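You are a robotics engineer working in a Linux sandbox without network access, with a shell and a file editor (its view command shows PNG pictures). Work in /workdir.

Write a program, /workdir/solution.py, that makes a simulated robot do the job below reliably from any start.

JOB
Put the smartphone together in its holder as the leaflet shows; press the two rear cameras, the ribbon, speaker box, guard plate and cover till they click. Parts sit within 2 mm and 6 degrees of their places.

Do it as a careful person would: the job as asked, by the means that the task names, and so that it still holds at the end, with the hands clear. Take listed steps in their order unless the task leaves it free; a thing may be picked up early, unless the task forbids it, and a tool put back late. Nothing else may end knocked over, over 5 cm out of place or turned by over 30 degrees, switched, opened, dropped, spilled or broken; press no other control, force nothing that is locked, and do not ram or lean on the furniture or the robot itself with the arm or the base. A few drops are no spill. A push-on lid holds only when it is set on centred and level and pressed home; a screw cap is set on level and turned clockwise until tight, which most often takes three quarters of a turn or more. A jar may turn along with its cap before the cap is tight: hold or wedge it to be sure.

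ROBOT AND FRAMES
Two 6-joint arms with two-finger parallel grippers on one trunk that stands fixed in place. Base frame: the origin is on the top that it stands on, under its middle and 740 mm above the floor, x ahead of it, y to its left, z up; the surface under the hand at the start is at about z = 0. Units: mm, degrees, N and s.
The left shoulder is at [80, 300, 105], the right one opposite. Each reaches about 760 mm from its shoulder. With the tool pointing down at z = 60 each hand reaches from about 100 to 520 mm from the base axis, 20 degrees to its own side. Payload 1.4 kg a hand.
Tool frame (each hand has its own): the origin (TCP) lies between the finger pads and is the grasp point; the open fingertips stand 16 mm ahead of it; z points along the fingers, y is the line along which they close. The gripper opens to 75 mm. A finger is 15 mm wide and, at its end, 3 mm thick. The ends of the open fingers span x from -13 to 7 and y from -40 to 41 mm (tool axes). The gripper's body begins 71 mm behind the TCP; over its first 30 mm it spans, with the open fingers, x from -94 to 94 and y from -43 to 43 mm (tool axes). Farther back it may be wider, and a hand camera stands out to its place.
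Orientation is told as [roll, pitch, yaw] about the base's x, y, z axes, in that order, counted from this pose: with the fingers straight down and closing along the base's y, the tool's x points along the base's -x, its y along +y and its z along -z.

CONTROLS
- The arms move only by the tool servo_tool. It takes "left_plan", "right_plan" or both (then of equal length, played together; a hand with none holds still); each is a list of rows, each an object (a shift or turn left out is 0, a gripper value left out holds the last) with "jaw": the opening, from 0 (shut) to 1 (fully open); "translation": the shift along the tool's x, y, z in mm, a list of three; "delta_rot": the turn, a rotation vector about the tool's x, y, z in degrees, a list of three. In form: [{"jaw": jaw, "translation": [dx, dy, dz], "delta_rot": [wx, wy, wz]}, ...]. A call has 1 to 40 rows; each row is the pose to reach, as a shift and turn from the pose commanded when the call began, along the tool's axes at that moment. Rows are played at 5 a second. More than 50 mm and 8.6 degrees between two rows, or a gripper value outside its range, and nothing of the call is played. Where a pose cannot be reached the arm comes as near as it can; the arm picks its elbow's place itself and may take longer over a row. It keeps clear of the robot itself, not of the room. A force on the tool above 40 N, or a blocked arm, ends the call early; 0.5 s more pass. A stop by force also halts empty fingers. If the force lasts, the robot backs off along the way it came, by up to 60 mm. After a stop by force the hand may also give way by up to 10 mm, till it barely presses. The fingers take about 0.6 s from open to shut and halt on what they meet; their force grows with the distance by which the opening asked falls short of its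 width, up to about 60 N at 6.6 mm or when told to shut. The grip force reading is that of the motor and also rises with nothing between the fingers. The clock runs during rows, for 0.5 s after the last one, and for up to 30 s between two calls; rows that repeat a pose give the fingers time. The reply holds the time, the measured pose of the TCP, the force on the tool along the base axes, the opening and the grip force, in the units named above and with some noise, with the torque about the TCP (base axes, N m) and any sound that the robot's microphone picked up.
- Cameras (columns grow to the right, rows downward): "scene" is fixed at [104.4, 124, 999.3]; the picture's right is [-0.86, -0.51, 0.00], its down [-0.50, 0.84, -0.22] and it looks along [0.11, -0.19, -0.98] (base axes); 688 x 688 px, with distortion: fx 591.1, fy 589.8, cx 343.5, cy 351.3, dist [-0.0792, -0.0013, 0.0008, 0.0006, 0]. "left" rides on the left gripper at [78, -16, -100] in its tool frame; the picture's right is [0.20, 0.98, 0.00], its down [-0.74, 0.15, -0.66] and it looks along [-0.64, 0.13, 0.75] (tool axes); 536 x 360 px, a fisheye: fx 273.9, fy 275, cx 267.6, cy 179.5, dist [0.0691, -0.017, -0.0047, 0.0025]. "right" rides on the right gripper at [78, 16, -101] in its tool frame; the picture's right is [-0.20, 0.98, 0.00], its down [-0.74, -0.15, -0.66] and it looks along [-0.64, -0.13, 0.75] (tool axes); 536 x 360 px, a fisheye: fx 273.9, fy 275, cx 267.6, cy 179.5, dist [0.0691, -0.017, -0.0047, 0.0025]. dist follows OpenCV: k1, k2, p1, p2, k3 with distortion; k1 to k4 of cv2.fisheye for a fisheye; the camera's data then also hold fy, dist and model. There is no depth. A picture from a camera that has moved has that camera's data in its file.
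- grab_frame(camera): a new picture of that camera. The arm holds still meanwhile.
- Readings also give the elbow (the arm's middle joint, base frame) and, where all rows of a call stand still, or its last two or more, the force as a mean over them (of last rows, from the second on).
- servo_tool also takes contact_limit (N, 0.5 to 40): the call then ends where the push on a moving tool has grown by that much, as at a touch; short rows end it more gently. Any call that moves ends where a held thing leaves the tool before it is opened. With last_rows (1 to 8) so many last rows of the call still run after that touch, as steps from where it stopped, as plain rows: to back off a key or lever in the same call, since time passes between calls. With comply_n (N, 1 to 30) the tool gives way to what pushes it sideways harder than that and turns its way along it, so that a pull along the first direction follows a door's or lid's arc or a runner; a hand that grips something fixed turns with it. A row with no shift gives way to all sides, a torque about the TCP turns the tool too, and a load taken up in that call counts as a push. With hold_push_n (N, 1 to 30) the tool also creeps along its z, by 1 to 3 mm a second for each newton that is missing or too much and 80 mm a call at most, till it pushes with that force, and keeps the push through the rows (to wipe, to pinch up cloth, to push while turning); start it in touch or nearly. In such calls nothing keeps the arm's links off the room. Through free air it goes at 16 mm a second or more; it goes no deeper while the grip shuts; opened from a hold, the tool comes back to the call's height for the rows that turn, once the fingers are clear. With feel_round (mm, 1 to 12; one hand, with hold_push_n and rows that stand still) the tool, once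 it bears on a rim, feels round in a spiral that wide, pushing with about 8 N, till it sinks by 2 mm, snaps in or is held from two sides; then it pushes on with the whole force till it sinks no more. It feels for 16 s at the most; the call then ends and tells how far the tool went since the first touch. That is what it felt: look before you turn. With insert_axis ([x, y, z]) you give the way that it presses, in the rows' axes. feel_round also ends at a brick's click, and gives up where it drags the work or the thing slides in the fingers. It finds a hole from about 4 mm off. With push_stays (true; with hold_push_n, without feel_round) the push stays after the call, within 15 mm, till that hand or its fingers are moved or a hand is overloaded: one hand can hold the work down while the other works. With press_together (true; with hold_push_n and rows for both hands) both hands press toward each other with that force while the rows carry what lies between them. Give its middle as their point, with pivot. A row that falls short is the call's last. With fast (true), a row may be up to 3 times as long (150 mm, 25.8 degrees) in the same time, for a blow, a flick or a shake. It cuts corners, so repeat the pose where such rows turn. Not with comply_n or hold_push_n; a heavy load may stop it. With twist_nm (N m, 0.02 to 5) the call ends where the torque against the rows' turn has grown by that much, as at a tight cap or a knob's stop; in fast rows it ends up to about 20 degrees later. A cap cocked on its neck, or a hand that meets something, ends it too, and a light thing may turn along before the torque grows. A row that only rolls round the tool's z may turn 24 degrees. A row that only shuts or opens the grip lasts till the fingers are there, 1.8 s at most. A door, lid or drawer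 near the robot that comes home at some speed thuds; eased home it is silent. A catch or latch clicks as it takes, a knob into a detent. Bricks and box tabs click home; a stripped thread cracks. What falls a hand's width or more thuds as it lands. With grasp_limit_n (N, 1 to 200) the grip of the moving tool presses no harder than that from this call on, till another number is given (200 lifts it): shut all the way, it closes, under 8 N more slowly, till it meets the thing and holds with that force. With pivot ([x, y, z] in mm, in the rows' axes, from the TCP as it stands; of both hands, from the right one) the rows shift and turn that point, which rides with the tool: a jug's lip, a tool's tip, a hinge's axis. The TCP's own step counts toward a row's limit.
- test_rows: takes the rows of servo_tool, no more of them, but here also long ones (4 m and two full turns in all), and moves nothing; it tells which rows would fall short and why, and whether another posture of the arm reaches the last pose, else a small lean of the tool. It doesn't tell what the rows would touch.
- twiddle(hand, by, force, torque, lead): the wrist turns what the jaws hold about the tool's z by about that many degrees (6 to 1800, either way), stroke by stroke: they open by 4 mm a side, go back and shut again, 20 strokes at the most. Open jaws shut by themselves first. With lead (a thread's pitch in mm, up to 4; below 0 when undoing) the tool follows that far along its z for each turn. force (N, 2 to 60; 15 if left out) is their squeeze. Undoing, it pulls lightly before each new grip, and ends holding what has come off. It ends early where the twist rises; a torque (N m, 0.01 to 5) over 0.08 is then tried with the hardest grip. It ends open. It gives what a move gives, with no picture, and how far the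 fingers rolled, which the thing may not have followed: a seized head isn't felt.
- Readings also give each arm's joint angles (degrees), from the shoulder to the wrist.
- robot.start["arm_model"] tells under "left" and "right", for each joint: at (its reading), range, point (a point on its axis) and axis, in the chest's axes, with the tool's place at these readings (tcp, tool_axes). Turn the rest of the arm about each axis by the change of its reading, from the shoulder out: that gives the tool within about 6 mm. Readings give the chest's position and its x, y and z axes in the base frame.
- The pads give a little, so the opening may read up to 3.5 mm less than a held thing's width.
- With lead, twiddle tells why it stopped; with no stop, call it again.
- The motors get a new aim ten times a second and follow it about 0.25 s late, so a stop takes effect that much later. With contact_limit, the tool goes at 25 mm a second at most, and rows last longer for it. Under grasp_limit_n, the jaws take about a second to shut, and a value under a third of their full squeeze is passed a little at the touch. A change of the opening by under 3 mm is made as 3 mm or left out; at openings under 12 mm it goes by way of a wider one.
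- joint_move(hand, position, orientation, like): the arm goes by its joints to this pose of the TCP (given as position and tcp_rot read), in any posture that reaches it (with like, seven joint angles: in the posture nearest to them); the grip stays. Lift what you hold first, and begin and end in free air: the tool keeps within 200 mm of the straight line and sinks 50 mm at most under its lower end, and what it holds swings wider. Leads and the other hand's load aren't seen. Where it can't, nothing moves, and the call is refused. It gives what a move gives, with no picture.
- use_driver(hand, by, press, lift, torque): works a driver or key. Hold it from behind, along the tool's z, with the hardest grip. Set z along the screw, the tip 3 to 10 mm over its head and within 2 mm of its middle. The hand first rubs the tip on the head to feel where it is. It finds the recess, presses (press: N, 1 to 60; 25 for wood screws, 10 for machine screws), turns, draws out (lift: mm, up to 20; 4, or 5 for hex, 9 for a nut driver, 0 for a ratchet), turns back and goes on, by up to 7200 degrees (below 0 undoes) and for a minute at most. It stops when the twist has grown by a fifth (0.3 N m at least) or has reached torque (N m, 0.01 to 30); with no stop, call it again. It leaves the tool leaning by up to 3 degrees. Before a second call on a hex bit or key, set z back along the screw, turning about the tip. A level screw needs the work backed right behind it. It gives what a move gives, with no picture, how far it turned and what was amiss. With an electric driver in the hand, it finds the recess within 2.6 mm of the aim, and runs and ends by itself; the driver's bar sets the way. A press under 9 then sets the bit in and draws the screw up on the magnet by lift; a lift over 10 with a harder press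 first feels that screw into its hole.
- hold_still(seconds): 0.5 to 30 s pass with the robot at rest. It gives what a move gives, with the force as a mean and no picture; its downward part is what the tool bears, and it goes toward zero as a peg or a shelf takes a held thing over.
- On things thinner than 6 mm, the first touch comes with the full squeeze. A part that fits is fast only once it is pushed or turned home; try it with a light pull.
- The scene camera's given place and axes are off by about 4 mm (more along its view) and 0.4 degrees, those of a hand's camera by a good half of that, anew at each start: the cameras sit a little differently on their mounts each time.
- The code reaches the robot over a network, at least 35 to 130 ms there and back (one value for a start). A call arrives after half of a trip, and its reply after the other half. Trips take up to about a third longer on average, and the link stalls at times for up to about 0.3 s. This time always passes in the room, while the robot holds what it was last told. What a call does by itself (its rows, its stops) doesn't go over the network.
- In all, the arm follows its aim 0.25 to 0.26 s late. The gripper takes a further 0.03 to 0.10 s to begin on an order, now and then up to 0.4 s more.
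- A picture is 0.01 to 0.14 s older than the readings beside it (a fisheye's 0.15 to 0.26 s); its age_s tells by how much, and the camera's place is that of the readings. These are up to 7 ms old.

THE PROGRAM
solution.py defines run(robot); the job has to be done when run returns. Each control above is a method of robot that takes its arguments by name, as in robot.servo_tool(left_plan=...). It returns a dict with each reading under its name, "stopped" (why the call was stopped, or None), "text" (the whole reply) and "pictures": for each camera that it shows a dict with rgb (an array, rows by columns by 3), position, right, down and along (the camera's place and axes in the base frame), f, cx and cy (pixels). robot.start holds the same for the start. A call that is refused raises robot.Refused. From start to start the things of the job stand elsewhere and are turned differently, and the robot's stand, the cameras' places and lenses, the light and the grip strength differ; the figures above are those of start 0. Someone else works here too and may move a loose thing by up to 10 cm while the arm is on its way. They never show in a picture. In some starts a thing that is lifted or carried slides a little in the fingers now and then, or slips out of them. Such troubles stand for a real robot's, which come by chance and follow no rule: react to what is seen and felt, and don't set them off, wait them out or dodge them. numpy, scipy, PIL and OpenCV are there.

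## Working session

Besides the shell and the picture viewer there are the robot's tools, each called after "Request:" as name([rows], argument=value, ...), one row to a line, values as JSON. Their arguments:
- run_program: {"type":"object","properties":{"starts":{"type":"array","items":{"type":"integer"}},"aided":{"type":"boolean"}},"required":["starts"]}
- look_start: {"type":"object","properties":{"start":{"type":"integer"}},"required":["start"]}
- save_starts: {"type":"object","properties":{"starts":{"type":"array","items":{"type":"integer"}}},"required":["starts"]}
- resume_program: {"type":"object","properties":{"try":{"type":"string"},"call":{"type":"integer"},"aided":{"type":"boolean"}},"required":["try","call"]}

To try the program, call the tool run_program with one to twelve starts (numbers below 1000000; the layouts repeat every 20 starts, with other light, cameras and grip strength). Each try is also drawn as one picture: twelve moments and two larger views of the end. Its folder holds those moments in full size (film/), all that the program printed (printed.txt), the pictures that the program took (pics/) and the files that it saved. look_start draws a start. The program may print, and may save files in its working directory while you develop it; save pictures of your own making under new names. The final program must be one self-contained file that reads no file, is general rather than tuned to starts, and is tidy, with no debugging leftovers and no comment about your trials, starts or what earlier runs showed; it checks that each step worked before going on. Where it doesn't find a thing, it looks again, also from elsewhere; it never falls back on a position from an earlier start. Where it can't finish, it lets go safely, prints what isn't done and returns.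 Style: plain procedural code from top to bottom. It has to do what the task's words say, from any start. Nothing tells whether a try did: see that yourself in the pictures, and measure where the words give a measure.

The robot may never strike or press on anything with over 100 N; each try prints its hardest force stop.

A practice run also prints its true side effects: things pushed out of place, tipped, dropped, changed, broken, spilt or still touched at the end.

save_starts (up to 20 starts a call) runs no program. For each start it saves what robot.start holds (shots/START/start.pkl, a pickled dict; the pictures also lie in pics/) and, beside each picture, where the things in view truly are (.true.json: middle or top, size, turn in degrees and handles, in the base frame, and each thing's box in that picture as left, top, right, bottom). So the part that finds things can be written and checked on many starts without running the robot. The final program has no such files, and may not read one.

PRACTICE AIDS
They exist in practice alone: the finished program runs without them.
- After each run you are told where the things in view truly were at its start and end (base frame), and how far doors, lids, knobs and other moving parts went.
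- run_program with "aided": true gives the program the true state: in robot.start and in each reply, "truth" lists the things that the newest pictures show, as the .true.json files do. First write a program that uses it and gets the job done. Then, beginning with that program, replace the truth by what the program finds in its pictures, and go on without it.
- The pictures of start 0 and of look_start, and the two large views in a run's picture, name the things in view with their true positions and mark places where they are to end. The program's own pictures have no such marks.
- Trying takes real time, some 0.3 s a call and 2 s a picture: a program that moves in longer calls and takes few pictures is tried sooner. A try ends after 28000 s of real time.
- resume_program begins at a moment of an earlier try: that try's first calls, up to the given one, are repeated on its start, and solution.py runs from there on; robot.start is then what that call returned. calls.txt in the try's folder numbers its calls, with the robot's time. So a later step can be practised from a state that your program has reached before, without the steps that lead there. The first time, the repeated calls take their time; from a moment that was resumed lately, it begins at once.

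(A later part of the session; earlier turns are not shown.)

```bash
cd /workdir && cat src/40_arms.py src/50_moves.py src/60_seeing.py
```

```text
# ---------------------------------------------------------------- arms

DOWN = np.diag([-1.0, 1.0, -1.0, 1.0])
FULL_GAP = 75.0
STIFFNESS = np.array([1.4, 1.4, 1.4, 0.17, 0.17, 0.17])  # N m per degree


def tool_pose(reply, side):
    T = pose(reply[side + '_position'])
    T[:3, :3] = Rotation.from_euler('xyz', reply[side + '_tcp_rot'], degrees=True).as_matrix()
    return T @ DOWN


def make_arm(robot, side, things):
    spec, chest = robot.start['arm_model'][side], np.array(robot.start['chest position'])
    joints = [k for k, axis in enumerate(spec['axis']) if any(axis)]
    axes, tool = np.array(spec['axis'])[joints], pose(chest + spec['tcp'])
    tool[:3, :3] = Rotation.from_matrix(np.array(spec['tool_axes']).T).as_matrix()
    arm = {'robot': robot, 'side': side, 'things': things, 'sees': {}, 'clicks': 0, 'parked': False, 'tool': tool,
           'chance': np.random.default_rng(0),
           'axes': axes / np.linalg.norm(axes, axis=1, keepdims=True), 'points': np.array(spec['point'])[joints] + chest,
           'zero': np.array(spec['at'])[joints], 'limits': np.array(spec['range'])[joints]}
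    arm['joints'] = arm['zero']
    note(arm, robot.start)
    arm['aim'], arm['trail'] = arm['joints'], {-1: np.zeros(6), 1: np.zeros(6)}
    arm['mount'] = inv(arm['pose']) @ camera_pose(robot.start['pictures'][side])
    return arm


def forward(arm, q):
    """The tool's pose at the joint angles q, and the fingertips' shift and turn per degree of each joint."""
    T, axes, points = np.eye(4), [], []
    for axis, point, angle in zip(arm['axes'], arm['points'], q - arm['zero']):
        axes.append(T[:3, :3] @ axis)
        points.append(apply(T, point))
        step = pose(turn=axis * angle)
        step[:3, 3] = point - step[:3, :3] @ point
        T = T @ step
    T = T @ arm['tool']
    return T, np.c_[np.radians(np.cross(axes, apply(T, (0, 0, TIP)) - points)), axes].T


def inverse(arm, goal, q=None):
    """Joint angles that put the tool at `goal`, or None."""
    if q is None:
        away = goal[:2, 3] - arm['points'][0, :2]
        heading, sense = np.degrees(np.arctan2(away[1], away[0])), arm['axes'][0, 2]
        q = np.array([heading * sense, 35, 90, 55, 90, wrap(heading - yaw_of(goal @ DOWN)) * sense])
    tip = pose((0, 0, TIP))
    for _ in range(25):
        T, J = forward(arm, q)
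        miss = gap_to(goal @ tip, T @ tip)
        if abs(miss).max() < 0.002:
            return np.r_[q[:5], wrap(q[5])]
        step = np.linalg.solve(J.T @ J + 1e-4 * np.eye(6), J.T @ miss)
        q = q + step * min(1, 20 / abs(step).max())
    return None


def friction(arm, q):
    """Degrees by which each joint trails its aim; at the shoulder this grows with the reach."""
    return np.array([0.37, -0.195 * forward(arm, q)[1][2, 1], 0.88, 0.58, 0.68, 0.6])


def from_foot(arm, T):
    """Level distance of a pose from the axis on which the arm stands."""
    return np.linalg.norm(T[:2, 3] - arm['points'][0, :2])


def leeway(arm, q):
    """Degrees, or steps of 3 mm, that the joints keep from their limits and the hand from the arm's own foot."""
    if q is None:
        return -np.inf
    return min((q - arm['limits'][:, 0]).min(), (arm['limits'][:, 1] - q).min(), 2 * (146 - q[2]),
               (from_foot(arm, forward(arm, q)[0] @ arm['mount']) - 82) / 3)


def clicked(reply):
    return 'snap' in reply['text'] or 'click' in reply['text']


def note(arm, reply):
    side = arm['side']
    arm['pose'], arm['gap'] = tool_pose(reply, side), reply[side + '_finger_gap']
    arm['force'] = np.array(reply.get(side + '_mean force', reply[side + '_contact_force']))
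    arm['clicks'] += clicked(reply)
    q = inverse(arm, arm['pose'], arm['joints'])
    arm['joints'] = np.delete(reply[side + '_joint angles'], 2) if q is None else q


def play(arm, aims, gap=None, **options):
    """Send the arm through a list of joint aims, a row each.

    Raises LookupError if the held part slips out, and RuntimeError if the move is cut short in any other way."""
    path = [arm['aim']]
    for q in np.clip(aims, *(arm['limits'] + (0.3, -0.3)).T):
        way = gap_to(forward(arm, q)[0], forward(arm, path[-1])[0])
        count = 1 + int(max(np.linalg.norm(way[:3]) / 46, np.linalg.norm(way[3:]) / 8.2))
        path += list(np.linspace(path[-1], q, count + 1)[1:])
    for first in range(1, len(path), 40):
        start, rows = forward(arm, arm['aim'])[0], []
        for q in path[first:first + 40]:
            step = inv(start) @ forward(arm, q)[0]
            rows.append({'translation': step[:3, 3].tolist(), 'delta_rot': turn_of(step).tolist()})
            if gap is not None:
                rows[-1]['jaw'] = float(np.clip(gap / FULL_GAP, 0, 1))
        reply = arm['robot'].servo_tool(**{arm['side'] + '_plan': rows}, **options)
        note(arm, reply)
        trouble = reply['stopped'] or 'out of reach' in reply['text'] and 'out of reach'
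        arm['aim'], arm['parked'] = arm['joints'] if trouble else q, False
        if trouble:
            raise LookupError(held_by(arm)) if 'left the tool' in trouble and held_by(arm) else RuntimeError(trouble)


def reset_aim(arm, q):
    """Tell the arm its pose outright, so that the rows that follow start from a known aim."""
    T = forward(arm, q)[0]
    angles = Rotation.from_matrix((T @ DOWN)[:3, :3]).as_euler('xyz', degrees=True)
    note(arm, arm['robot'].joint_move(hand=arm['side'], position=T[:3, 3].tolist(), orientation=angles.tolist(),
                                      like=np.insert(q, 2, 0).tolist()))
    arm['aim'] = q


def steps(arm, start, end, stride):
    """Joint angles from `start` to `end`, with the tool's height changing evenly and no step too long."""
    heights = [forward(arm, q)[0][2, 3] for q in (start, end)]
    count = 1
    while True:
        path, poses = [], [forward(arm, start)[0]]
        for t in np.arange(1, count + 1) / count:
            q = start + (end - start) * t
            T = forward(arm, q)[0]
            T[2, 3] = np.interp(t, (0, 1), heights)
            level = inverse(arm, T, q)
            path.append(level if leeway(arm, level) > 1 else q)
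            poses.append(forward(arm, path[-1])[0])
        gaps = np.array([gap_to(a, b) for a, b in zip(poses, poses[1:])])
        excess = max(np.linalg.norm(gaps[:, :3], axis=1).max() / stride, np.linalg.norm(gaps[:, 3:], axis=1).max() / 7.5)
        if excess <= 1:
            return path
        count = max(count + 1, int(np.ceil(count * excess)))


def glide(arm, stops, stride=36.0):
    """Aims that take the arm from where it stands through the stops, each joint led by as much as it trails."""
    aims, lead = [], np.zeros(6)
    here = stuck = arm['joints']
    for stop in stops:
        for q in steps(arm, here, stop, stride):
            moving = abs(q - stuck) > 0.1
            before, lead = lead, np.where(moving, np.sign(q - stuck) * friction(arm, q), lead)
            aims += [here + lead] * int(abs(lead - before)[1:4].max() > 0.5) + [q + lead]
            here, stuck = q, np.where(moving, q, stuck)
    return aims


# ---------------------------------------------------------------- moves

CRUISE = 66.0  # height of the TCP on its way
RUN_UP = 7.0  # length of the slow descent that ends a move


def raised(T, by):
    return pose((0, 0, by)) @ T


def drawn_to(arm, T, distance):
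    way = T[:2, 3] - arm['points'][0, :2]
    return flat(*way * (distance / np.linalg.norm(way) - 1)) @ T


def within_reach(arm, goal):
    """Joint angles for `goal`, or for the nearest pose that lies more in the middle of the reach and is turned less."""
    distance = from_foot(arm, goal)
    for shift in range(0, 200, 6):
        q = inverse(arm, drawn_to(arm, goal, distance + shift * np.sign(300 - distance)))
        if q is not None:
            q[5] = np.clip(q[5], arm['limits'][5, 0] + 3, arm['limits'][5, 1] - 3)
        if leeway(arm, q) > 2:
            return q
    return arm['joints']


def route(arm, goal):
    """Stops on the way to `goal`: up to cruising height, round the arm's own foot and down, unless it is close by."""
    way = gap_to(goal, arm['pose'])
    if np.linalg.norm(way[:2]) < 8 + 0.5 * abs(way[2]) and np.linalg.norm(way[3:]) < 10:
        return []
    ends = []
    for T in (arm['pose'], goal):
        above = raised(T, max(0, CRUISE - T[2, 3]))
        ends.append([above] * int(T[2, 3] < CRUISE - 8) + [drawn_to(arm, above, 215)] * int(from_foot(arm, T) < 195))
    return [within_reach(arm, T) for T in ends[0] + ends[1][::-1]]


def travel(arm, goal, gap=None):
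    aims = glide(arm, route(arm, goal) + [within_reach(arm, goal)])
    play(arm, aims + aims[-1:] * 2, gap)


def rise(arm, height, gap=None):
    """Lift the tool straight up."""
    aims = glide(arm, [within_reach(arm, raised(arm['pose'], height))], max(2.0, height / 5))
    play(arm, aims + aims[-1:], gap)


def jaws(arm, gap, rows=3, **options):
    play(arm, [arm['joints']] * rows, gap, **options)


def run_up(arm, q):
    """A joint motion that brings the fingertips straight down to q, and in which every joint turns."""
    J = forward(arm, q)[1][:3]
    options = []
    for elbow in (-1.2, 1.2):
        turn = np.array([1.0, 0, elbow, 0, 0, 1.0])
        turn[[1, 3, 4]] = np.linalg.solve(J[:, [1, 3, 4]], (0, 0, -RUN_UP) - J @ turn)
        options.append(turn)
    return max(options, key=lambda turn: min(abs(turn[[1, 3]])))


def settle(arm, goal, gap=None, learn=0.7):
    """Come down on `goal` slowly and with all joints turning the same way each time, so friction and play repeat."""
    q = inverse(arm, goal)
    if leeway(arm, q) < 1.5:
        raise RuntimeError('out of reach')
    turn = run_up(arm, q)
    lead, trail = np.sign(turn) * friction(arm, q), arm['trail'][np.sign(turn[2])]
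    ramp = [q - turn - lead + trail] * 2 + [q - turn * t + lead + trail for t in (1.15, 0.92, 0.69, 0.46, 0.23, 0, 0)]
    stops = route(arm, raised(goal, RUN_UP)) + [q - turn] * int(np.linalg.norm(gap_to(goal, arm['pose'])[:3]) > 6)
    play(arm, glide(arm, stops) + ramp, gap)
    trail += learn * np.clip(q - arm['joints'], -1, 1)


def lean(arm, force):
    """Joint offsets with which the fingertips push with `force` (N along the base's axes)."""
    torque = np.degrees(forward(arm, arm['joints'])[1][:3].T @ force) / 1000
    return torque / STIFFNESS + np.sign(torque) * friction(arm, arm['joints']) * (0, 1, 1, 0, 0, 0)


def ease(arm, aim, rows=4, **options):
    """Shift the aim slowly to `aim` and stay there a moment."""
    play(arm, list(np.linspace(arm['aim'], aim, rows + 1)[1:]) + [aim] * 2, **options)


def back_off(arm):
    """After a mishap, bring the hand up into free air."""
    if not arm['parked']:
        try:
            rise(arm, max(CRUISE + 5 - arm['pose'][2, 3], 5))
            reset_aim(arm, within_reach(arm, arm['pose']))
        except (RuntimeError, LookupError, arm['robot'].Refused):
            pass


def park(arm):
    """Draw the hand in and swing it out to its own side, clear of the other arm and of the scene camera's view."""
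    if not arm['parked']:
        x, y = arm['points'][0, :2]
        heading = np.degrees(np.arctan2(arm['pose'][1, 3] - y, arm['pose'][0, 3] - x))
        drawn_in, aside = (flat(x, y, 0, angle) @ flat(210, 0, 130) @ DOWN for angle in (heading, np.sign(y) * 55))
        play(arm, glide(arm, route(arm, drawn_in) + [within_reach(arm, drawn_in), within_reach(arm, aside)]))
        reset_aim(arm, within_reach(arm, aside))
        arm['parked'] = True


def clear_way(arms, arm):
    for other in arms:
        if other is not arm:
            park(other)


# ---------------------------------------------------------------- keeping track of things
# things[name] is (what it lies on or the side of the hand that holds it, its pose there). What stands on the table
# has no entry; each arm keeps its own pose for it in arm['sees'], since the two arms' readings err differently.


def where(arm, name):
    if name == arm['side']:
        return arm['pose']
    if name not in arm['things']:
        return arm['sees'][name]
    parent, T = arm['things'][name]
    return where(arm, parent) @ T


def lineage(arm, name):
    return [name] + (lineage(arm, arm['things'][name][0]) if name in arm['things'] else [])


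def put(arm, name, T, parent=None):
    """Record that `name` was seen at pose T, on `parent` or where it was before."""
    if parent is None and name not in arm['things']:
        arm['sees'][name] = T
    else:
        parent = parent or arm['things'][name][0]
        arm['things'][name] = (parent, inv(where(arm, parent)) @ T)


def held_by(arm):
    return next((name for name, (parent, _) in arm['things'].items() if parent == arm['side']), None)


def hand_bodies(arm):
    T = inv(arm['mount'])
    return [(FINGERS[side], T @ pose((0, side * arm['gap'] / 2, 0))) for side in (-1, 1)] + [(PALM, T)]


def view_of(picture, camera, blockers=()):
    return {'lens': picture, 'image': picture['rgb'].astype(np.float32), 'camera': camera, 'blockers': list(blockers)}


def look(arm):
    reply = arm['robot'].grab_frame(camera=arm['side'])
    arm['clicks'] += clicked(reply)
    return view_of(reply['pictures'][arm['side']], arm['pose'] @ arm['mount'], hand_bodies(arm))


def find_fingers(arm, picture):
    """Set the camera's place on the hand from where the open fingers stand in its picture."""
    motion, share = fit([view_of(picture, np.eye(4))], hand_bodies(arm), [0, 1, 2], inv(arm['mount']),
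                        np.array([3, 3, 3, 0.25, 0.25, 0.25]), 20)
    if share > 0.6:
        arm['mount'] = arm['mount'] @ inv(motion)
    return share


def track(arm, views, name, station, spread, reach=3.0, pivot=None):
    """Fit `name`, with all that lies on it, to pictures of `station`. Returns its pose and the share confirmed."""
    names = [n for n in SHAPES if lineage(arm, n)[-1] in (station, arm['side'])]
    movers = [k for k, n in enumerate(names) if name in lineage(arm, n)]
    motion, share = fit(views, [(SHAPES[n], where(arm, n)) for n in names], movers,
                        where(arm, name) if pivot is None else pivot, np.array(spread, float), reach)
    return motion @ where(arm, name), share


def sight(arm, view, station, doubt):
    """Update the pose of a station from a picture; `doubt` (mm) is how far it may have seemed to move."""
    pivot = pose(apply(arm['pose'], (0, 0, TIP)))
    for wider in [doubt] + [more for more in (12, 25) if more > doubt]:
        T, share = track(arm, [view], station, station, [wider] * 3 + [wider / 3] * 3, min(2.5 * wider + 1, 45), pivot)
        if share > 0.5:
            put(arm, station, T)
            break
    return share


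def observe(arm, base, doubt):
    """Take a picture and update the pose of the station that `base` belongs to. Raises LookupError if it is gone."""
    view, station = look(arm), lineage(arm, base)[-1]
    if sight(arm, view, station, doubt) <= 0.5:
        raise LookupError(station)
    if station == 'holder':
        put(arm, 'frame', track(arm, [view], 'frame', station, (0.15, 0.15, 0.01, 0.01, 0.01, 0.15))[0])
    return view


def first_things():
    things = {name: (rest, flat(*place)) for name, (rest, place, _) in ON_REST.items()}
    return {**things, 'frame': ('holder', np.eye(4))}


def on_station(arm, name):
    """The pose of a thing in the axes of its station."""
    return inv(where(arm, lineage(arm, name)[-1])) @ where(arm, name)


def group(arm, station, without=None):
    """The bodies of a station, posed about its origin."""
    return [(SHAPES[n], on_station(arm, n)) for n in SHAPES if lineage(arm, n)[-1] == station and without not in lineage(arm, n)]


def height_over(bodies, points):
    """How high points stand over the bodies below them, or over the table."""
    eye = pose((0, 0, -1e5))
    X = apply(eye, points)
    distance = np.linalg.norm(X, axis=1)
    depth = cast(X / distance[:, None], [(body, eye @ T) for body, T in bodies])[1]
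    return np.minimum(depth - distance, points[:, 2])


def headroom(bodies, tool, gaps, margin=0.5):
    """Height of the fingers over the bodies, with the tool at a pose among them and any of these openings."""
    points = [(x, side * (gap / 2 + y), TIP - up)
              for up in (0, 1, 2, 4, 7) for gap in gaps for side in (-1, 1)
              for x in np.linspace(-3.8 - 1.16 * up - margin, 6.5 + margin, 14 + 2 * up)
              for y in np.linspace(-margin, 2.7 + 0.2 * up + margin, 6)]
    return height_over(bodies, apply(tool, points)).min()


def examine(arm, name, spread, reach=4):
    """Look at a part from two sides and update its pose. Raises LookupError if it isn't there."""
    station = lineage(arm, name)[-1]
    first = observe(arm, name, 5)
    seen_from = inv(where(arm, arm['things'][name][0])) @ first['camera']
    above = flat(*where(arm, name)[:3, 3] + (0, 0, 30 + TIP), yaw_of(arm['pose'] @ DOWN))
    travel(arm, max((above @ flat(0, 0, 0, turn) @ DOWN for turn in (-70, 70)), key=lambda T: leeway(arm, inverse(arm, T))))
    second = observe(arm, name, 8)
    first['camera'] = where(arm, arm['things'][name][0]) @ seen_from
    T, share = track(arm, [first, second], name, station, spread, reach)
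    if share < 0.33:
        raise LookupError(name)
    put(arm, name, T)
    return share
```

```bash
cd /workdir && cat src/65_finding.py src/70_placing.py src/80_planning.py
```

```text
# ---------------------------------------------------------------- finding things

TABLE = flat(300, -100), (250, 550)  # middle and half sides of the part of the table that the arms can reach
STATIONS = ('small rest', 'holder', 'rear cover', 'large rest')


def upright(T):
    return flat(T[0, 3], T[1, 3], 0, yaw_of(T))


def overlook(arms, spot, height):
    """Hold a hand over a spot of the table, or as near to it as it gets. Returns that arm and its picture."""
    arm = min(arms, key=lambda arm: from_foot(arm, flat(*spot[:2])) + 60 * arm['parked'] - 2000 * bool(held_by(arm)))
    clear_way(arms, arm)
    x, y = arm['points'][0, :2]
    above = flat(*spot[:2], height, np.degrees(np.arctan2(spot[1] - y, spot[0] - x))) @ DOWN
    travel(arm, drawn_to(arm, above, np.clip(from_foot(arm, above) + 15, 200, 420)), None if held_by(arm) else FULL_GAP)
    return arm, look(arm)


def spot_station(arms, station, spot, half):
    """Look for a station within `half` mm of a spot and, if it is there, tell both arms its pose."""
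    arm, view = overlook(arms, spot, 115)
    best = 0.65, None
    for T in search(view, group(arm, station), flat(*spot[:2]), (half, half), 2):
        for turned in (T, T @ flat(0, 0, 0, 180)):
            trial = {**arm, 'sees': {station: turned}}
            share, seen = sight(trial, view, station, 12), trial['sees'][station]
            if share > best[0] and tilt_of(seen) < 25 and abs(seen[2, 3]) < 40:
                best = share, seen
    if best[1] is not None:
        for each in arms:
            each['sees'][station] = best[1] if each is arm else upright(best[1])
    return best[1] is not None


def lying_pose(bodies, name, T):
    """How a part comes to lie on the bodies when it is let down from the pose T."""
    points = SHAPES[name]['points']
    half, low = abs(points[:, :2]).max(0) - 0.7, points[:, 2].min()
    sole = np.array([(x, y, 0) for x in np.linspace(-1, 1, 11) for y in np.linspace(-1, 1, 11)]) * np.r_[half, 0]
    ground = 50 - height_over(bodies, apply(upright(T), sole) + (0, 0, 50))
    z, dx, dy = linprog((1, 0, 0), -np.c_[np.ones(len(sole)), sole[:, :2]], -ground, bounds=[(0, 50), (-1, 1), (-1, 1)]).x
    return upright(T) @ pose((0, 0, z - low), np.degrees(np.arctan((dy, -dx, 0))))


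def spot_part(arms, name, spot, half):
    """Look for a loose part within `half` mm of a spot and, if it is there, record how it lies and near what."""
    arm, view = overlook(arms, spot, 80)
    things, eye, heading = arm['things'], view['camera'][:3, 3], yaw_of(arm['sees'][name])

    def apart(station, point):
        outside = abs(apply(inv(where(arm, station)), point)[:2]) - abs(SHAPES[station]['points'][:, :2]).max(0)
        return np.linalg.norm(np.maximum(outside, 0))

    near = [s for s in STATIONS if s not in things and apart(s, np.r_[spot[:2], 0]) < half + 70]
    near = sorted((s for s in near if sight(arm, view, s, 12) > 0.5), key=lambda s: apart(s, np.r_[spot[:2], 0]))
    if not near:
        return False
    area = where(arm, near[0]) @ flat(*apply(inv(where(arm, near[0])), np.r_[spot[:2], 0])[:2])
    best = 0.5, None, None
    for T in search(view, [(SHAPES[name], np.eye(4))], area, (half, half), 6):
        station = min(near, key=lambda s: apart(s, T[:3, 3]))
        bodies, to_station = group(arm, station), inv(where(arm, station))
        ray = apply(to_station, np.linspace(T[:3, 3], eye, 400)[:60])
        point = ray[np.flatnonzero(np.r_[True, height_over(bodies, ray[1:]) < 0])[-1]]
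        for turn in (0, 90, 180, 270):
            lying = lying_pose(bodies, name, flat(*point, yaw_of(to_station @ T) + turn))
            if any(np.linalg.norm(gap_to(lying, other)[:2]) < 4 and lying[2, 3] > other[2, 3]
                   for body, other in bodies if abs(body['points']).max() < 8):
                continue
            trial = {**arm, 'things': {**things, name: (station, lying)}}
            seen, share = track(trial, [view], name, station, (2, 2, 0.7, 3, 3, 6), 7)
            share -= abs(wrap(yaw_of(seen) - heading)) / 1200
            if share > best[0]:
                best = share, station, seen
    if best[1] is None:
        return False
    put(arm, name, best[2], best[1])
    try:
        travel(arm, flat(*best[2][:3, 3] + (0, 0, 30 + TIP), yaw_of(arm['pose'] @ DOWN)) @ DOWN)
        examine(arm, name, (1, 1, 0.5, 2, 2, 4))
    except LookupError:
        del things[name]
        return False
    return True


def places_to_look(arms, name):
    """Spots at which to look for a thing, and how far round them: where it was last seen, where the scene camera
    seems to show it, and then all over the table."""
    last = arms[0]['sees'].get(name)
    if last is not None:
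        yield last[:3, 3], 130 if name in STATIONS else 70
    if name not in STATIONS:
        for angle in np.radians((0, 90, 180, 270)):
            yield last[:2, 3] + 75 * np.array([np.cos(angle), np.sin(angle)]), 70
    for arm in arms:
        park(arm)
    picture = arms[0]['robot'].grab_frame(camera='scene')['pictures']['scene']
    bodies = group(arms[0], name)
    for T in search(view_of(picture, camera_pose(picture)), bodies, *TABLE, 3) if abs(bodies[0][0]['points']).max() > 20 else ():
        yield T[:3, 3], 60
    step = 200 if name in STATIONS else 120
    spots = [(x, y) for x in range(180, 450, step) for y in range(-560, 480, step)]
    for spot in sorted(spots, key=lambda spot: np.linalg.norm(spot - (TABLE[0] if last is None else last)[:2, 3])):
        yield spot, 0.65 * step


def find(arms, name):
    """Find a station or a part that has gone astray. Raises RuntimeError if it is nowhere to be seen."""
    for spot, half in places_to_look(arms, name):
        if (spot_station if name in STATIONS else spot_part)(arms, name, spot, half):
            for arm in arms if name not in STATIONS else ():
                del arm['sees'][name]
            return
    raise RuntimeError('the %s was not found' % name)


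def lose(arms, name):
    """Record that a thing is no longer where it was thought to be."""
    last = upright(where(min(arms, key=lambda arm: arm['parked']), name))
    arms[0]['things'].pop(name, None)
    for arm in arms:
        arm['sees'][name] = last


# ---------------------------------------------------------------- fine positioning


def miss_of(arm, base, target):
    """Shift and turn from the fingertips to where they are when the tool is at `target`, a pose on thing `base`."""
    tip = pose((0, 0, TIP))
    return gap_to(where(arm, base) @ target @ tip, arm['pose'] @ tip)


def stray(miss, size):
    """How far a shift and turn (x, y, degrees) take the corners of a rectangle with half sides `size`."""
    return (abs(miss[..., :2]) + np.radians(abs(miss[..., 2:])) * np.array(size)[::-1]).max(-1)


def trim(arm, base, target, within, size, tries=7):
    """Step the wrist's joints, while friction holds the others, until the tips are over `target`."""
    rest, axes = arm['joints'].copy(), flat(0, 0, 0, yaw_of(where(arm, base)))[:3, :3].T
    lead = np.sign(run_up(arm, rest)) * friction(arm, rest)
    J = axes @ forward(arm, rest)[1][[0, 1, 5], 3:]
    scatter, kicks = arm['chance'].normal(size=(200, 3)) * 0.11, np.zeros(6)
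    for attempt in range(tries + 1):
        miss = axes @ miss_of(arm, base, target)[[0, 1, 5]]
        if stray(miss, size) < within:
            return True
        if attempt == tries or np.linalg.norm(miss[:2]) > 3:
            return False
        options, weights = [], np.r_[1, 1, np.radians(max(size) + 3)]
        for joints in ([0], [1], [2], [0, 1], [0, 2], [1, 2], [0, 1, 2]):
            turn = np.linalg.lstsq(J[:, joints] * weights[:, None], miss * weights, rcond=None)[0]
            left = stray(miss - (turn + scatter[:, joints]) @ J[:, joints].T, size)
            options.append((np.mean(left < within) - 0.1 * left.mean() - abs(turn).max() / 20, np.array(joints) + 3, turn))
        _, joints, turn = max(options, key=lambda option: option[0])
        rest[joints] += turn / np.clip(kicks[joints], 1, 3)
        kicks[joints] += 1
        push = lead * np.isin(range(6), joints)
        play(arm, [rest - arm['chance'].uniform(1.8, 2.8, 6) * push] * 2 + [rest + push] * 3)
        observe(arm, base, 2)


def approach(arm, base, target, gap=None):
    """Come to 12 mm over `target`, a pose on `base`, looking on the way, and return the picture from there."""
    goal = where(arm, base) @ target
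    if np.linalg.norm(gap_to(goal, arm['pose'])[:2]) > 15 or np.linalg.norm(gap_to(goal, arm['pose'])[3:]) > 10:
        travel(arm, raised(goal, max(38, CRUISE - goal[2, 3])), gap)
        observe(arm, base, 12)
    settle(arm, where(arm, base) @ raised(target, 12), gap)
    return observe(arm, base, 5)


def bring(arm, base, target, within, size, band):
    """Bring the tool to `target`, a pose on `base`, to `within` mm sideways and `band` mm in height."""
    for attempt in range(10):
        settle(arm, where(arm, base) @ target, None, 0.35)
        observe(arm, base, 3)
        miss, slack = miss_of(arm, base, target), 1 + attempt / 10
        if abs(miss[2]) < band * slack and np.linalg.norm(miss[:2]) < 2 and trim(arm, base, target, within * slack, size):
            return
    raise RuntimeError('the hand did not come to its place')


def touch_down(arm, base, target, within):
    """Set the fingertips lightly on a surface, at which the tool has the pose `target` on `base`."""
    for _ in range(4):
        settle(arm, where(arm, base) @ raised(target, -0.3), None, 0)
        observe(arm, base, 3)
        miss = miss_of(arm, base, target)
        if np.linalg.norm(miss[:2]) < within and miss[2] > -2:
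            return


# ---------------------------------------------------------------- choosing arm and grip

# The parts in the leaflet's order: what each sits on and where; its width between jaws that close along its x and
# along its y; how high over its underside the fingertips end; the least height from which it is let go; and the spot
# at which it is pressed if it must click.
PARTS = {
    'coin motor': ('frame', (58, 24.2, FLOOR), (10, 10), 0.8, 4, None),
    'selfie camera': ('frame', (-64.8, 8.6, FLOOR), (8, 8), 0.8, 4, None),
    'ear speaker': ('frame', (-64.8, -6.7, FLOOR), (8, 14), 0.8, 4, None),
    'socket board': ('frame', (57.9, -7.4, FLOOR), (23.7, 47), -1.1, 4, None),
    'motherboard': ('frame', (-43.4, -0.2, FLOOR), (31.7, None), -0.8, 4, None),
    'small camera': ('frame', (-47.5, 23.2, FLOOR), (10, 10), 2.0, 4, (0, 0, 6.6)),
    'large camera': ('frame', (-62.3, 23.2, FLOOR), (12.8, 12.8), 2.5, 4, (0, 0, 7.2)),
    'pouch battery': ('frame', (9.5, 0, FLOOR), (68.6, 55.6), 1.0, 3.5, None),
    'link ribbon': ('frame', (8.5, -19.9, 14.5), (None, 10.1), -1.3, 4, (0, 0, 1.4)),
    'guard plate': ('frame', (-54, -7.8, 14.4), (31.7, 45.4), -1.3, 3.7, (0, 0.5, 2.3)),
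    'speaker box': ('frame', (58, 9.5, 14.2), (23.7, 42.9), -0.7, 3.9, (0, 0, 1.75)),
    'finger reader': ('guard plate', (4, 8, 1.1), (12.4, 12.4), 0.6, 2.5, None),
    'rear cover': ('frame', (0, 0, 11.2), (None, 68.9), 2.0, 6.3, (0, 0, 6.8)),
}
PARTS = {name: {'base': base, 'seat': flat(*seat), 'widths': widths, 'tips': tips, 'drop': drop, 'spot': spot}
         for name, (base, seat, widths, tips, drop, spot) in PARTS.items()}


def grips_of(name):
    """The ways to hold a part: the tool's pose on it, the width between the jaws, and how awkward that is."""
    part, grips = PARTS[name], []
    for pitch in (0, 12, -12, 24, 32):
        for offset in (0, -20, 20, -35, 35, -50, 50) if name == 'rear cover' else (0,):
            for yaw in (0, 90, 180, 270):
                # The boards are best taken where their chips reach to the edge.
                across = {'socket board': 6, 'motherboard': -3}.get(name, 0) * (yaw % 180 == 90)
                tool = flat(offset, across, part['tips'], yaw) @ DOWN @ pose(turn=(0, pitch, 0)) @ pose((-2, 0, -TIP))
                width = part['widths'][yaw % 180 == 0]
                grips += [{'tool': tool, 'width': width, 'key': (name, yaw, offset, pitch), 'opening': min((width or 0) + 16, FULL_GAP),
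                           'touch': False, 'cost': abs(offset) / 20 + abs(pitch) / 6 + (name == 'socket board' and not across)}]
    return [grip for grip in grips if grip['width']]


def fitted_grips(arm, name):
    """The ways to hold a part where it lies now: the fingers go no deeper than what lies round it lets them."""
    if name not in arm['things'] or name in ON_REST and np.linalg.norm(gap_to(on_station(arm, name), flat(*ON_REST[name][1]))[:3]) < 3:
        return grips_of(name)
    bodies, T, grips = group(arm, lineage(arm, name)[-1], name), on_station(arm, name), []
    for grip in grips_of(name):
        opening = min(grip['width'] + 5, FULL_GAP)
        lift = max(0, 0.5 - headroom(bodies, T @ grip['tool'], (grip['width'], opening)))
        if lift + PARTS[name]['tips'] < SHAPES[name]['points'][:, 2].max() - 0.8:
            grips.append({**grip, 'tool': raised(grip['tool'], lift), 'opening': opening, 'touch': lift > 0, 'cost': grip['cost'] + 2 * lift})
    return grips


def strain(arm, base, target):
    """How hard it is for the arm to work at `target`, a pose on `base`; infinite where it can't."""
    T = upright(where(arm, lineage(arm, base)[-1])) @ on_station(arm, base) @ target
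    if from_foot(arm, T) > 540:
        return np.inf
    spare = min(leeway(arm, inverse(arm, raised(T, height))) for height in (0, 12))
    return np.inf if spare < 3 else 12 / (spare - 2) + (from_foot(arm, T) / 400) ** 2


def drop_height(arm, name, base, tool, width):
    """How high over its seat a part is let go: clear of the catches, and with the fingers clear of all around."""
    room = headroom(group(arm, 'holder', name), on_station(arm, base) @ tool, (width, min(width + 4, FULL_GAP)))
    return max(2.0 if base == 'holder' else PARTS[name]['drop'], 1.4 - room)


def takings(arms, name, failed):
    """The arms and grips that can take a part from where it lies, or the one that holds it, each with its cost."""
    options = [(0.0, arm, arm['grip']) for arm in arms if held_by(arm) == name]
    options = options or [(strain(arm, name, grip['tool']) + grip['cost'] + 0.3 * arm['parked'], arm, grip)
                          for grip in fitted_grips(arms[0], name) for arm in arms]
    options = [(cost + 2 * failed.count((arm['side'], grip['key'])), arm, grip) for cost, arm, grip in options]
    return sorted((option for option in options if option[0] < np.inf), key=lambda option: option[0])


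def best_way(options, name, base, seat):
    """Of the ways to take a part, the one that best brings it to the pose `seat` on `base`: cost, arm and grip."""
    best = np.inf, None, None
    for cost, arm, grip in options:
        if cost < best[0]:
            cost += strain(arm, base, seat @ grip['tool'])
        if cost < best[0]:
            cost += drop_height(arm, name, base, seat @ grip['tool'], grip['width']) / 2
        if cost < best[0]:
            best = cost, arm, grip
    return best


def free_spots(arm, name):
    """Poses on the table beside the holder, in the holder's axes, where a part can lie with room for the fingers."""
    others = [(station, abs(SHAPES[station]['points']).max(0)[:2] + 14) for station in STATIONS if station != name]
    for spot in (flat(x, y, 0, yaw) for x in (0, -70, 70) for y in (-125, 125) for yaw in range(0, 360, 30)):
        T = where(arm, 'holder') @ spot
        outline = apply(T, SHAPES[name]['points'])
        if np.linalg.norm(T[:2, 3]) > 150 and not any(
                (abs(apply(inv(where(arm, station)), outline)[:, :2]) < half).all(1).any() for station, half in others):
            yield raised(spot, -SHAPES[name]['points'][:, 2].min())


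def plan(arms, name, failed):
    """Arm, grip, and the pose on a thing that a part goes to next: its seat or, where no hand can turn it far
    enough in one go, a spot on the table from which it is taken anew."""
    part, options = PARTS[name], takings(arms, name, failed)
    best = *best_way(options, name, part['base'], part['seat']), part['base'], part['seat']
    for spot in free_spots(arms[0], name) if best[0] > 13 else ():
        cost, arm, grip = best_way(options, name, 'holder', spot)
        if cost + 4 < best[0]:
            later = [{**each, 'things': {**each['things'], name: ('holder', spot)}} for each in arms]
            cost += best_way(takings(later, name, []), name, part['base'], part['seat'])[0]
            if cost < best[0]:
                best = cost, arm, grip, 'holder', spot
    if best[0] == np.inf:
        raise RuntimeError('no hand can reach the %s' % name)
    return best[1:]


def best_press(arms, name, spot):
    """The arm and the tool's pose on a part with which it is best pressed at a spot."""
    options = []
    for arm in arms:
        for yaw in range(0, 360, 45):
            tool = flat(*spot, yaw) @ DOWN @ pose((-1.35, 0, -TIP))
            turn = np.linalg.norm(gap_to(where(arm, name) @ tool, arm['pose'])[3:])
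            room = headroom(group(arm, 'holder', name), on_station(arm, name) @ tool, (0,), 1)
            options.append((strain(arm, name, tool) + 2 * arm['parked'] + turn / 120 + 3 * max(0, 1 - room), arm, tool))
    return min(options, key=lambda option: option[0])[1:]
```

```bash
cd /workdir && cat src/90_job.py dev/harness.py dev/spies.py dev/t2.py dev/sub.py dev/pl.py
```

```text
# ---------------------------------------------------------------- the job


def offset_of(arm, name):
    """Shift and turn of a part from its seat."""
    part = PARTS[name]
    return gap_to(inv(where(arm, part['base']) @ part['seat']) @ where(arm, name), np.eye(4))


def follow_held(arm, view, station):
    """Update the pose of the held part, which may ride up and tip between the jaws. Raises LookupError if it is gone."""
    name = held_by(arm)
    if arm['gap'] < arm['grip']['width'] - 2.2:
        raise LookupError(name)
    put(arm, name, arm['pose'] @ arm['grip']['taken'])
    pivot = where(arm, name) @ flat(0, 0, 0, arm['grip']['key'][1])
    T, share = track(arm, [view], name, station, (0.2, 0.15, 1.0, 1, 3, 0.5), 4, pivot)
    put(arm, name, T)
    return share


def pick(arm, name, grip):
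    station = lineage(arm, name)[-1]
    view = approach(arm, name, grip['tool'], grip['opening'])
    if station != name:
        T, share = track(arm, [view], name, station, (1, 1, 0.01, 0.01, 0.01, 3), 6)
        if share < 0.3:
            raise LookupError(name)
        put(arm, name, T)
    if grip['touch']:
        touch_down(arm, name, raised(grip['tool'], -0.7), 1.2)
    else:
        bring(arm, name, grip['tool'], 1.0, (12, 12), 0.5)
    play(arm, [arm['aim' if grip['touch'] else 'joints']] * 8, grip['width'] - 2.5, grasp_limit_n=15)
    if arm['gap'] < grip['width'] - 2.2:
        jaws(arm, grip['opening'])
        raise RuntimeError('the jaws missed the ' + name)
    if station != name:
        observe(arm, name, 2)
    # The jaws centre the part between them and turn it square.
    error = gap_to(inv(arm['pose']) @ where(arm, name) @ grip['tool'], np.eye(4))
    arm['grip'] = {**grip, 'taken': pose(error[:3] * (1, 0, 1), error[3:] * (0, 1, 0)) @ inv(grip['tool'])}
    arm['things'][name] = arm['side'], arm['grip']['taken']
    rise(arm, 14)


def place(arm, name, base, seat):
    width = arm['grip']['width']
    follow_held(arm, approach(arm, base, seat @ inv(arm['things'][name][1])), 'holder')
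    tool = seat @ inv(arm['things'][name][1])
    target = raised(tool, drop_height(arm, name, base, tool, width))
    size = abs(SHAPES[name]['points'] - arm['grip']['tool'][:3, 3]).max(0)[:2]
    bring(arm, base, target, 3 if base == 'holder' else 0.5 if name == 'rear cover' else 0.3, size, 0.6)
    jaws(arm, min(width + 4, FULL_GAP), 4)
    arm['things'][name] = base, raised(seat, 1.0 if base != 'holder' and PARTS[name]['spot'] else 0)


def check(arm, name):
    """Draw the hand back from a part and see how it lies."""
    rise(arm, 12)
    jaws(arm, FULL_GAP)
    examine(arm, name, (1, 1, 0.4 if PARTS[name]['spot'] else 0.1, 0.5, 0.5, 3))


def press(arms, name):
    """Press on a part with the shut fingertips, harder and harder, until it clicks."""
    arm, tool = best_press(arms, name, PARTS[name]['spot'])
    clear_way(arms, arm)
    approach(arm, name, raised(tool, -4), 0)
    touch_down(arm, name, tool, 1.5)
    rest, clicks = arm['joints'], arm['clicks']
    for force in (10, 16, 22, 28, 34):
        ease(arm, rest + lean(arm, (0, 0, -force)))
        if arm['clicks'] > clicks:
            put(arm, name, where(arm, name) @ pose((0, 0, -offset_of(arm, name)[2])))
            break
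    ease(arm, rest)
    check(arm, name)


def nudge(arms, name):
    """Set a finger on a part that has caught on the rim of its seat, and draw it in."""
    offset, points = offset_of(arms[0], name), SHAPES[name]['points']
    top = 50 - height_over([(SHAPES[name], np.eye(4))], np.array([(x, y, 50.0) for x in (-2, 0, 2) for y in (-2, 0, 2)])).min()
    arm, tool = best_press(arms, name, (0, 0, top))
    clear_way(arms, arm)
    approach(arm, name, raised(tool, -4), 0)
    touch_down(arm, name, tool, 1.5)
    way = -where(arm, 'frame')[:3, :3] @ np.r_[offset[:2], 0] / max(np.linalg.norm(offset[:2]), 0.3)
    rest = arm['joints']
    ease(arm, rest + lean(arm, (0, 0, -1.5)))
    ease(arm, rest + lean(arm, 3 * way - (0, 0, 1.5)) - np.r_[np.zeros(5), offset[5] * np.sign(forward(arm, rest)[1][5, 5])], 8)
    ease(arm, arm['joints'])
    seat = where(arm, PARTS[name]['base']) @ PARTS[name]['seat']
    put(arm, name, seat @ pose(offset[:3] * (0.3, 0.3, bool(PARTS[name]['spot']))))
    check(arm, name)


def install(arms, name):
    """Bring a part from wherever it lies to its seat, and press it home if it must click. True once that is seen."""
    part, things, clicks = PARTS[name], arms[0]['things'], sum(arm['clicks'] for arm in arms)
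    size, missing, tried, nudges = abs(SHAPES[name]['points']).max(0)[:2], [], [], 0
    for _ in range(20):
        try:
            while missing:
                find(arms, missing[-1])
                missing.pop()
            off = stray(offset_of(arms[0], name)[[0, 1, 5]], size) if lineage(arms[0], name)[-1] == 'holder' else np.inf
            clicked = sum(arm['clicks'] for arm in arms) > clicks
            if clicked and off < 3 or not part['spot'] and off < (0.9 if nudges else 0.6):
                things[name] = part['base'], inv(where(arms[0], part['base'])) @ where(arms[0], name)
                return True
            if part['spot'] and off < 1.2:
                press(arms, name)
            elif off < 3 and nudges < 3:
                nudges += 1
                nudge(arms, name)
            else:
                arm, grip, base, seat = plan(arms, name, tried)
                tried.append((arm['side'], grip['key']))
                clear_way(arms, arm)
                if not held_by(arm):
                    pick(arm, name, grip)
                place(arm, name, base, seat)
                nudges = 0
                check(arm, name)
        except LookupError as error:
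            lose(arms, error.args[0])
            missing.append(error.args[0])
            for arm in arms:
                back_off(arm)
        except RuntimeError:
            for arm in arms:
                back_off(arm)
    return False


def run(robot):
    things = first_things()
    arms = [make_arm(robot, side, things) for side in ('left', 'right')]
    for arm in arms:
        park(arm)
        if find_fingers(arm, robot.grab_frame(camera=arm['side'])['pictures'][arm['side']]) < 0.6:
            find_fingers(arm, robot.start['pictures'][arm['side']])
    for station in STATIONS:
        find(arms, station)
    for name in PARTS:
        install(arms, name)
    for arm in arms:
        park(arm)


# ================================================================ dev harness
import pickle, time, traceback
np.set_printoptions(suppress=True, linewidth=200, precision=2)
LOG = []; T0 = time.time(); LAST = {'n': 0}; OUT = open('trace.txt', 'w')
def say(*a): print('[%d]' % (LAST['n'] + LAST.get('base', 0)), *a, file=OUT, flush=True)
class Spy:
    def __init__(s, r): s.r = r; s.start = r.start; s.Refused = r.Refused; s.n = 0
    def __getattr__(s, k):
        f = getattr(s.r, k)
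        def g(**kw):
            rep = f(**kw); s.n += 1; LAST['n'] = s.n
            if rep.get('truth'): LAST['truth'] = {**LAST.get('truth', {}), **{t['name']: t for t in rep['truth']}}
            if k != 'grab_frame':
                LAST['rep'] = rep
                LOG.append(dict(kind='call', n=s.n + LAST.get('base', 0), name=k, kw=kw, rep={a: b for a, b in rep.items() if a not in ('pictures', 'truth')}))
            extra = [l for l in rep['text'].split('\n') if not l.startswith(('time_s', 'left_', 'right_', 'chest', 'left joints', 'right joints', 'taken'))]
            if extra: say('   >>', ' | '.join(extra)[:200])
            return rep
        return g
_look = look
def look(arm):
    [freeze(l, True) for l in [l for l in LOG if l['kind'] == 'view'][-1:]]
    v = _look(arm); pic = {**v['lens'], 'rgb': cv2.imencode('.png', v['lens']['rgb'])[1]} if False else v['lens']
    LOG.append(dict(kind='view', n=LAST['n'] + LAST.get('base', 0), side=arm['side'], pic={k: x for k, x in pic.items() if k != 'rgb'}, jpg=cv2.imencode('.jpg', pic['rgb'], [1, 97, cv2.IMWRITE_JPEG_SAMPLING_FACTOR, 0x111111])[1], tag=LAST.get('tag'), arm=arm))
    freeze(LOG[-1])
    return v
def freeze(l, late=False):
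    if 'arm' not in l: return
    a = l['arm']
    if not late:
        l.update(pose=a['pose'].copy(), mount=a['mount'].copy(), gap=a['gap'], aim=a['aim'].copy(), joints=a['joints'].copy(), before=(dict(a['things']), dict(a['sees'])), truth=LAST.get('truth'))
    else:
        l.update(after=(dict(a['things']), dict(a['sees']))); del l['arm']
def thaw(): [freeze(l, True) for l in [l for l in LOG if l['kind'] == 'view'][-1:]]
def dump():
    thaw()
    pickle.dump(LOG, open('log.pkl', 'wb')); print('real s', round(time.time() - T0), 'cpu', round(time.process_time()), 'calls', LAST.get('n'), 'sim', LAST['rep']['time_s'])
def checkpoint(arms):
    pickle.dump([{k: v for k, v in a.items() if k != 'robot'} for a in arms], open('state_%d.pkl' % (LAST['n'] + LAST.get('base', 0)), 'wb'))
def restore(robot, run, n):
    import glob
    arms = pickle.load(open(glob.glob('/workdir/runs/%s*/state_%d.pkl' % (run, n))[0], 'rb')); LAST['base'] = n
    for a in arms: a['robot'] = robot
    return arms
def show(T): return np.r_[T[:3, 3], turn_of(T)].round(2)
def truth(name):
    t = LAST.get('truth', {}).get(name); f = LAST.get('truth', {}).get('smartphone frame')
    return '' if t is None else 'TRUE tilt %s z %s yaw %s' % (t.get('tilt'), t.get('foot_top_z'), t['yaw'] - (f['yaw'] if f else 0))
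def spy(fname, before=None, after=None):
    if fname not in globals(): return
    f = globals()[fname]
    def g(*a, **k):
        if before: before(*a, **k)
        try: r = f(*a, **k)
        except (RuntimeError, LookupError) as e:
            if not getattr(e, 'told', False): say('  !!', fname, repr(e)); e.told = True
            raise
        if after: after(r, *a, **k)
        return r
    globals()[fname] = g
spy('play', before=lambda *a, **k: thaw())
spy('install', before=lambda arms, name: (LAST.update(tag=name), say('==', name), checkpoint(arms)), after=lambda r, arms, name: r or say('FAILED', name))
spy('plan', after=lambda r, arms, name, failed: say('  plan', r[0]['side'], r[1]['key'][1:], r[2], 'touch' * int(r[1]['touch'])))
spy('find_fingers', after=lambda r, arm, pic: r < 0.8 and say('fingers %.2f' % r))
spy('spot_station', after=lambda r, arms, st, spot, half: say('spot', st, np.round(spot), r and show(arms[0]['sees'][st])))
spy('spot_part', after=lambda r, arms, st, spot, half: say('spot', st, np.round(spot), r and (arms[0]['things'][st][0], show(arms[0]['things'][st][1]), show(where(arms[0], st))), LAST.get('truth', {}).get(st)))
spy('sight', after=lambda r, arm, view, st, doubt: r < 0.62 and 'spot_station' not in [f.name for f in traceback.extract_stack()] and say('   sight', st, doubt, '%.2f' % r))
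spy('bring', before=lambda *a: LAST.update(b0=LAST['n']), after=lambda r, arm, base, target, *a: say('  brought', miss_of(arm, base, target), 'calls', LAST['n'] - LAST['b0']))
spy('touch_down', before=lambda *a: LAST.update(b0=LAST['n']), after=lambda r, arm, base, target, *a: say('  touched', miss_of(arm, base, target), 'calls', LAST['n'] - LAST['b0'], 'F', arm['force']))
spy('follow_held', after=lambda r, arm, *a: say('  held %.2f' % r, show(inv(arm['grip']['taken']) @ arm['things'][held_by(arm)][1]), 'gap', arm['gap'], truth(held_by(arm))))
spy('examine', after=lambda r, arm, name, *a: say('  examined %.2f' % r, offset_of(arm, name), truth(name)))
spy('press', before=lambda *a: say('  press'))
spy('nudge', before=lambda *a: say('  NUDGE'))
spy('lose', before=lambda arms, name: (say('  LOST', name), checkpoint(arms)))
spy('observe'); spy('settle'); spy('pick'); spy('place'); spy('find')
_run = run
def run(robot):
    try: (experiment if 'experiment' in globals() else _run)(Spy(robot))
    finally: dump()
def experiment(robot):
    arms = restore(robot, '025_start1', 322); LAST['base'] = 337; L, R = arms
    for a in arms: note(a, robot.start)
    L['aim'] = L['joints']; L['parked'] = False; R['parked'] = True; R['aim'] = within_reach(R, flat(*R['points'][0, :2], 0, -55) @ flat(210, 0, 130) @ DOWN)
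    for a in arms: a['sees']['rear cover'] = flat(462, -71, 0, 100)
    name = 'guard plate'; L['things'][name] = ('left', inv(flat(0, 0, 14, 90) @ DOWN)); L['things']['link ribbon'] = first_things()['link ribbon']
    LAST['tag'] = name; lose(arms, name); back_off(L); find(arms, name); install(arms, name); install(arms, 'finger reader')
def sub(f,a,b,n=1):
    f='/workdir/'+f; s=open(f).read(); assert a in s,(f,a); open(f,'w').write(s.replace(a,b) if n==0 else s.replace(a,b,n))
def cut(f,a,b,new):
    f='/workdir/'+f; s=open(f).read(); i=s.index(a); j=len(s) if b is None else s.index(b,i+1); open(f,'w').write(s[:i]+new+s[j:])
import sys; sys.path.insert(0,'/workdir/dev')
from lib import *
Ls=pickle.load(open('dev/layouts.pkl','rb'))
class R: pass
for n in range(20):
    r=R(); r.start=pickle.load(open(f'shots/{n}/start.pkl','rb')); things=first_things()
    arms=[make_arm(r,s,things) for s in ('left','right')]
    t=time.time()
    for a in arms: a['sees']={s:Ls[n,s] for s in ('holder','small rest','large rest','rear cover')}; a['parked']=True
    out=[]
    for name,p in PARTS.items():
      for k in range(2):
        try: a,g,base,seat=plan(arms,name,[])
        except RuntimeError: out.append(name[:4]+':NONE'); break
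        c=strain(a,name,g['tool'])+strain(a,base,seat@g['tool'])
        out.append('%s%d%s%s/%.0f'%(a['side'][0].upper(),g['key'][1],'%+d'%g['key'][2] if g['key'][2] else '','p%d'%g['key'][3] if g['key'][3] else '',drop_height(a,name,base,seat@g['tool'],g['width']))+('(%.0f)'%c if c>4.5 else '')+('>%s'%[*seat[:2,3].tolist(),round(yaw_of(seat))] if base=='holder' else ''))
        for b in arms: b['parked']=b is not a
        things[name]=(base,seat)
        if base!='holder': break
      things[name]=(p['base'],p['seat'])
    print(n,' '.join(out),'%.0fs'%(time.time()-t))
```

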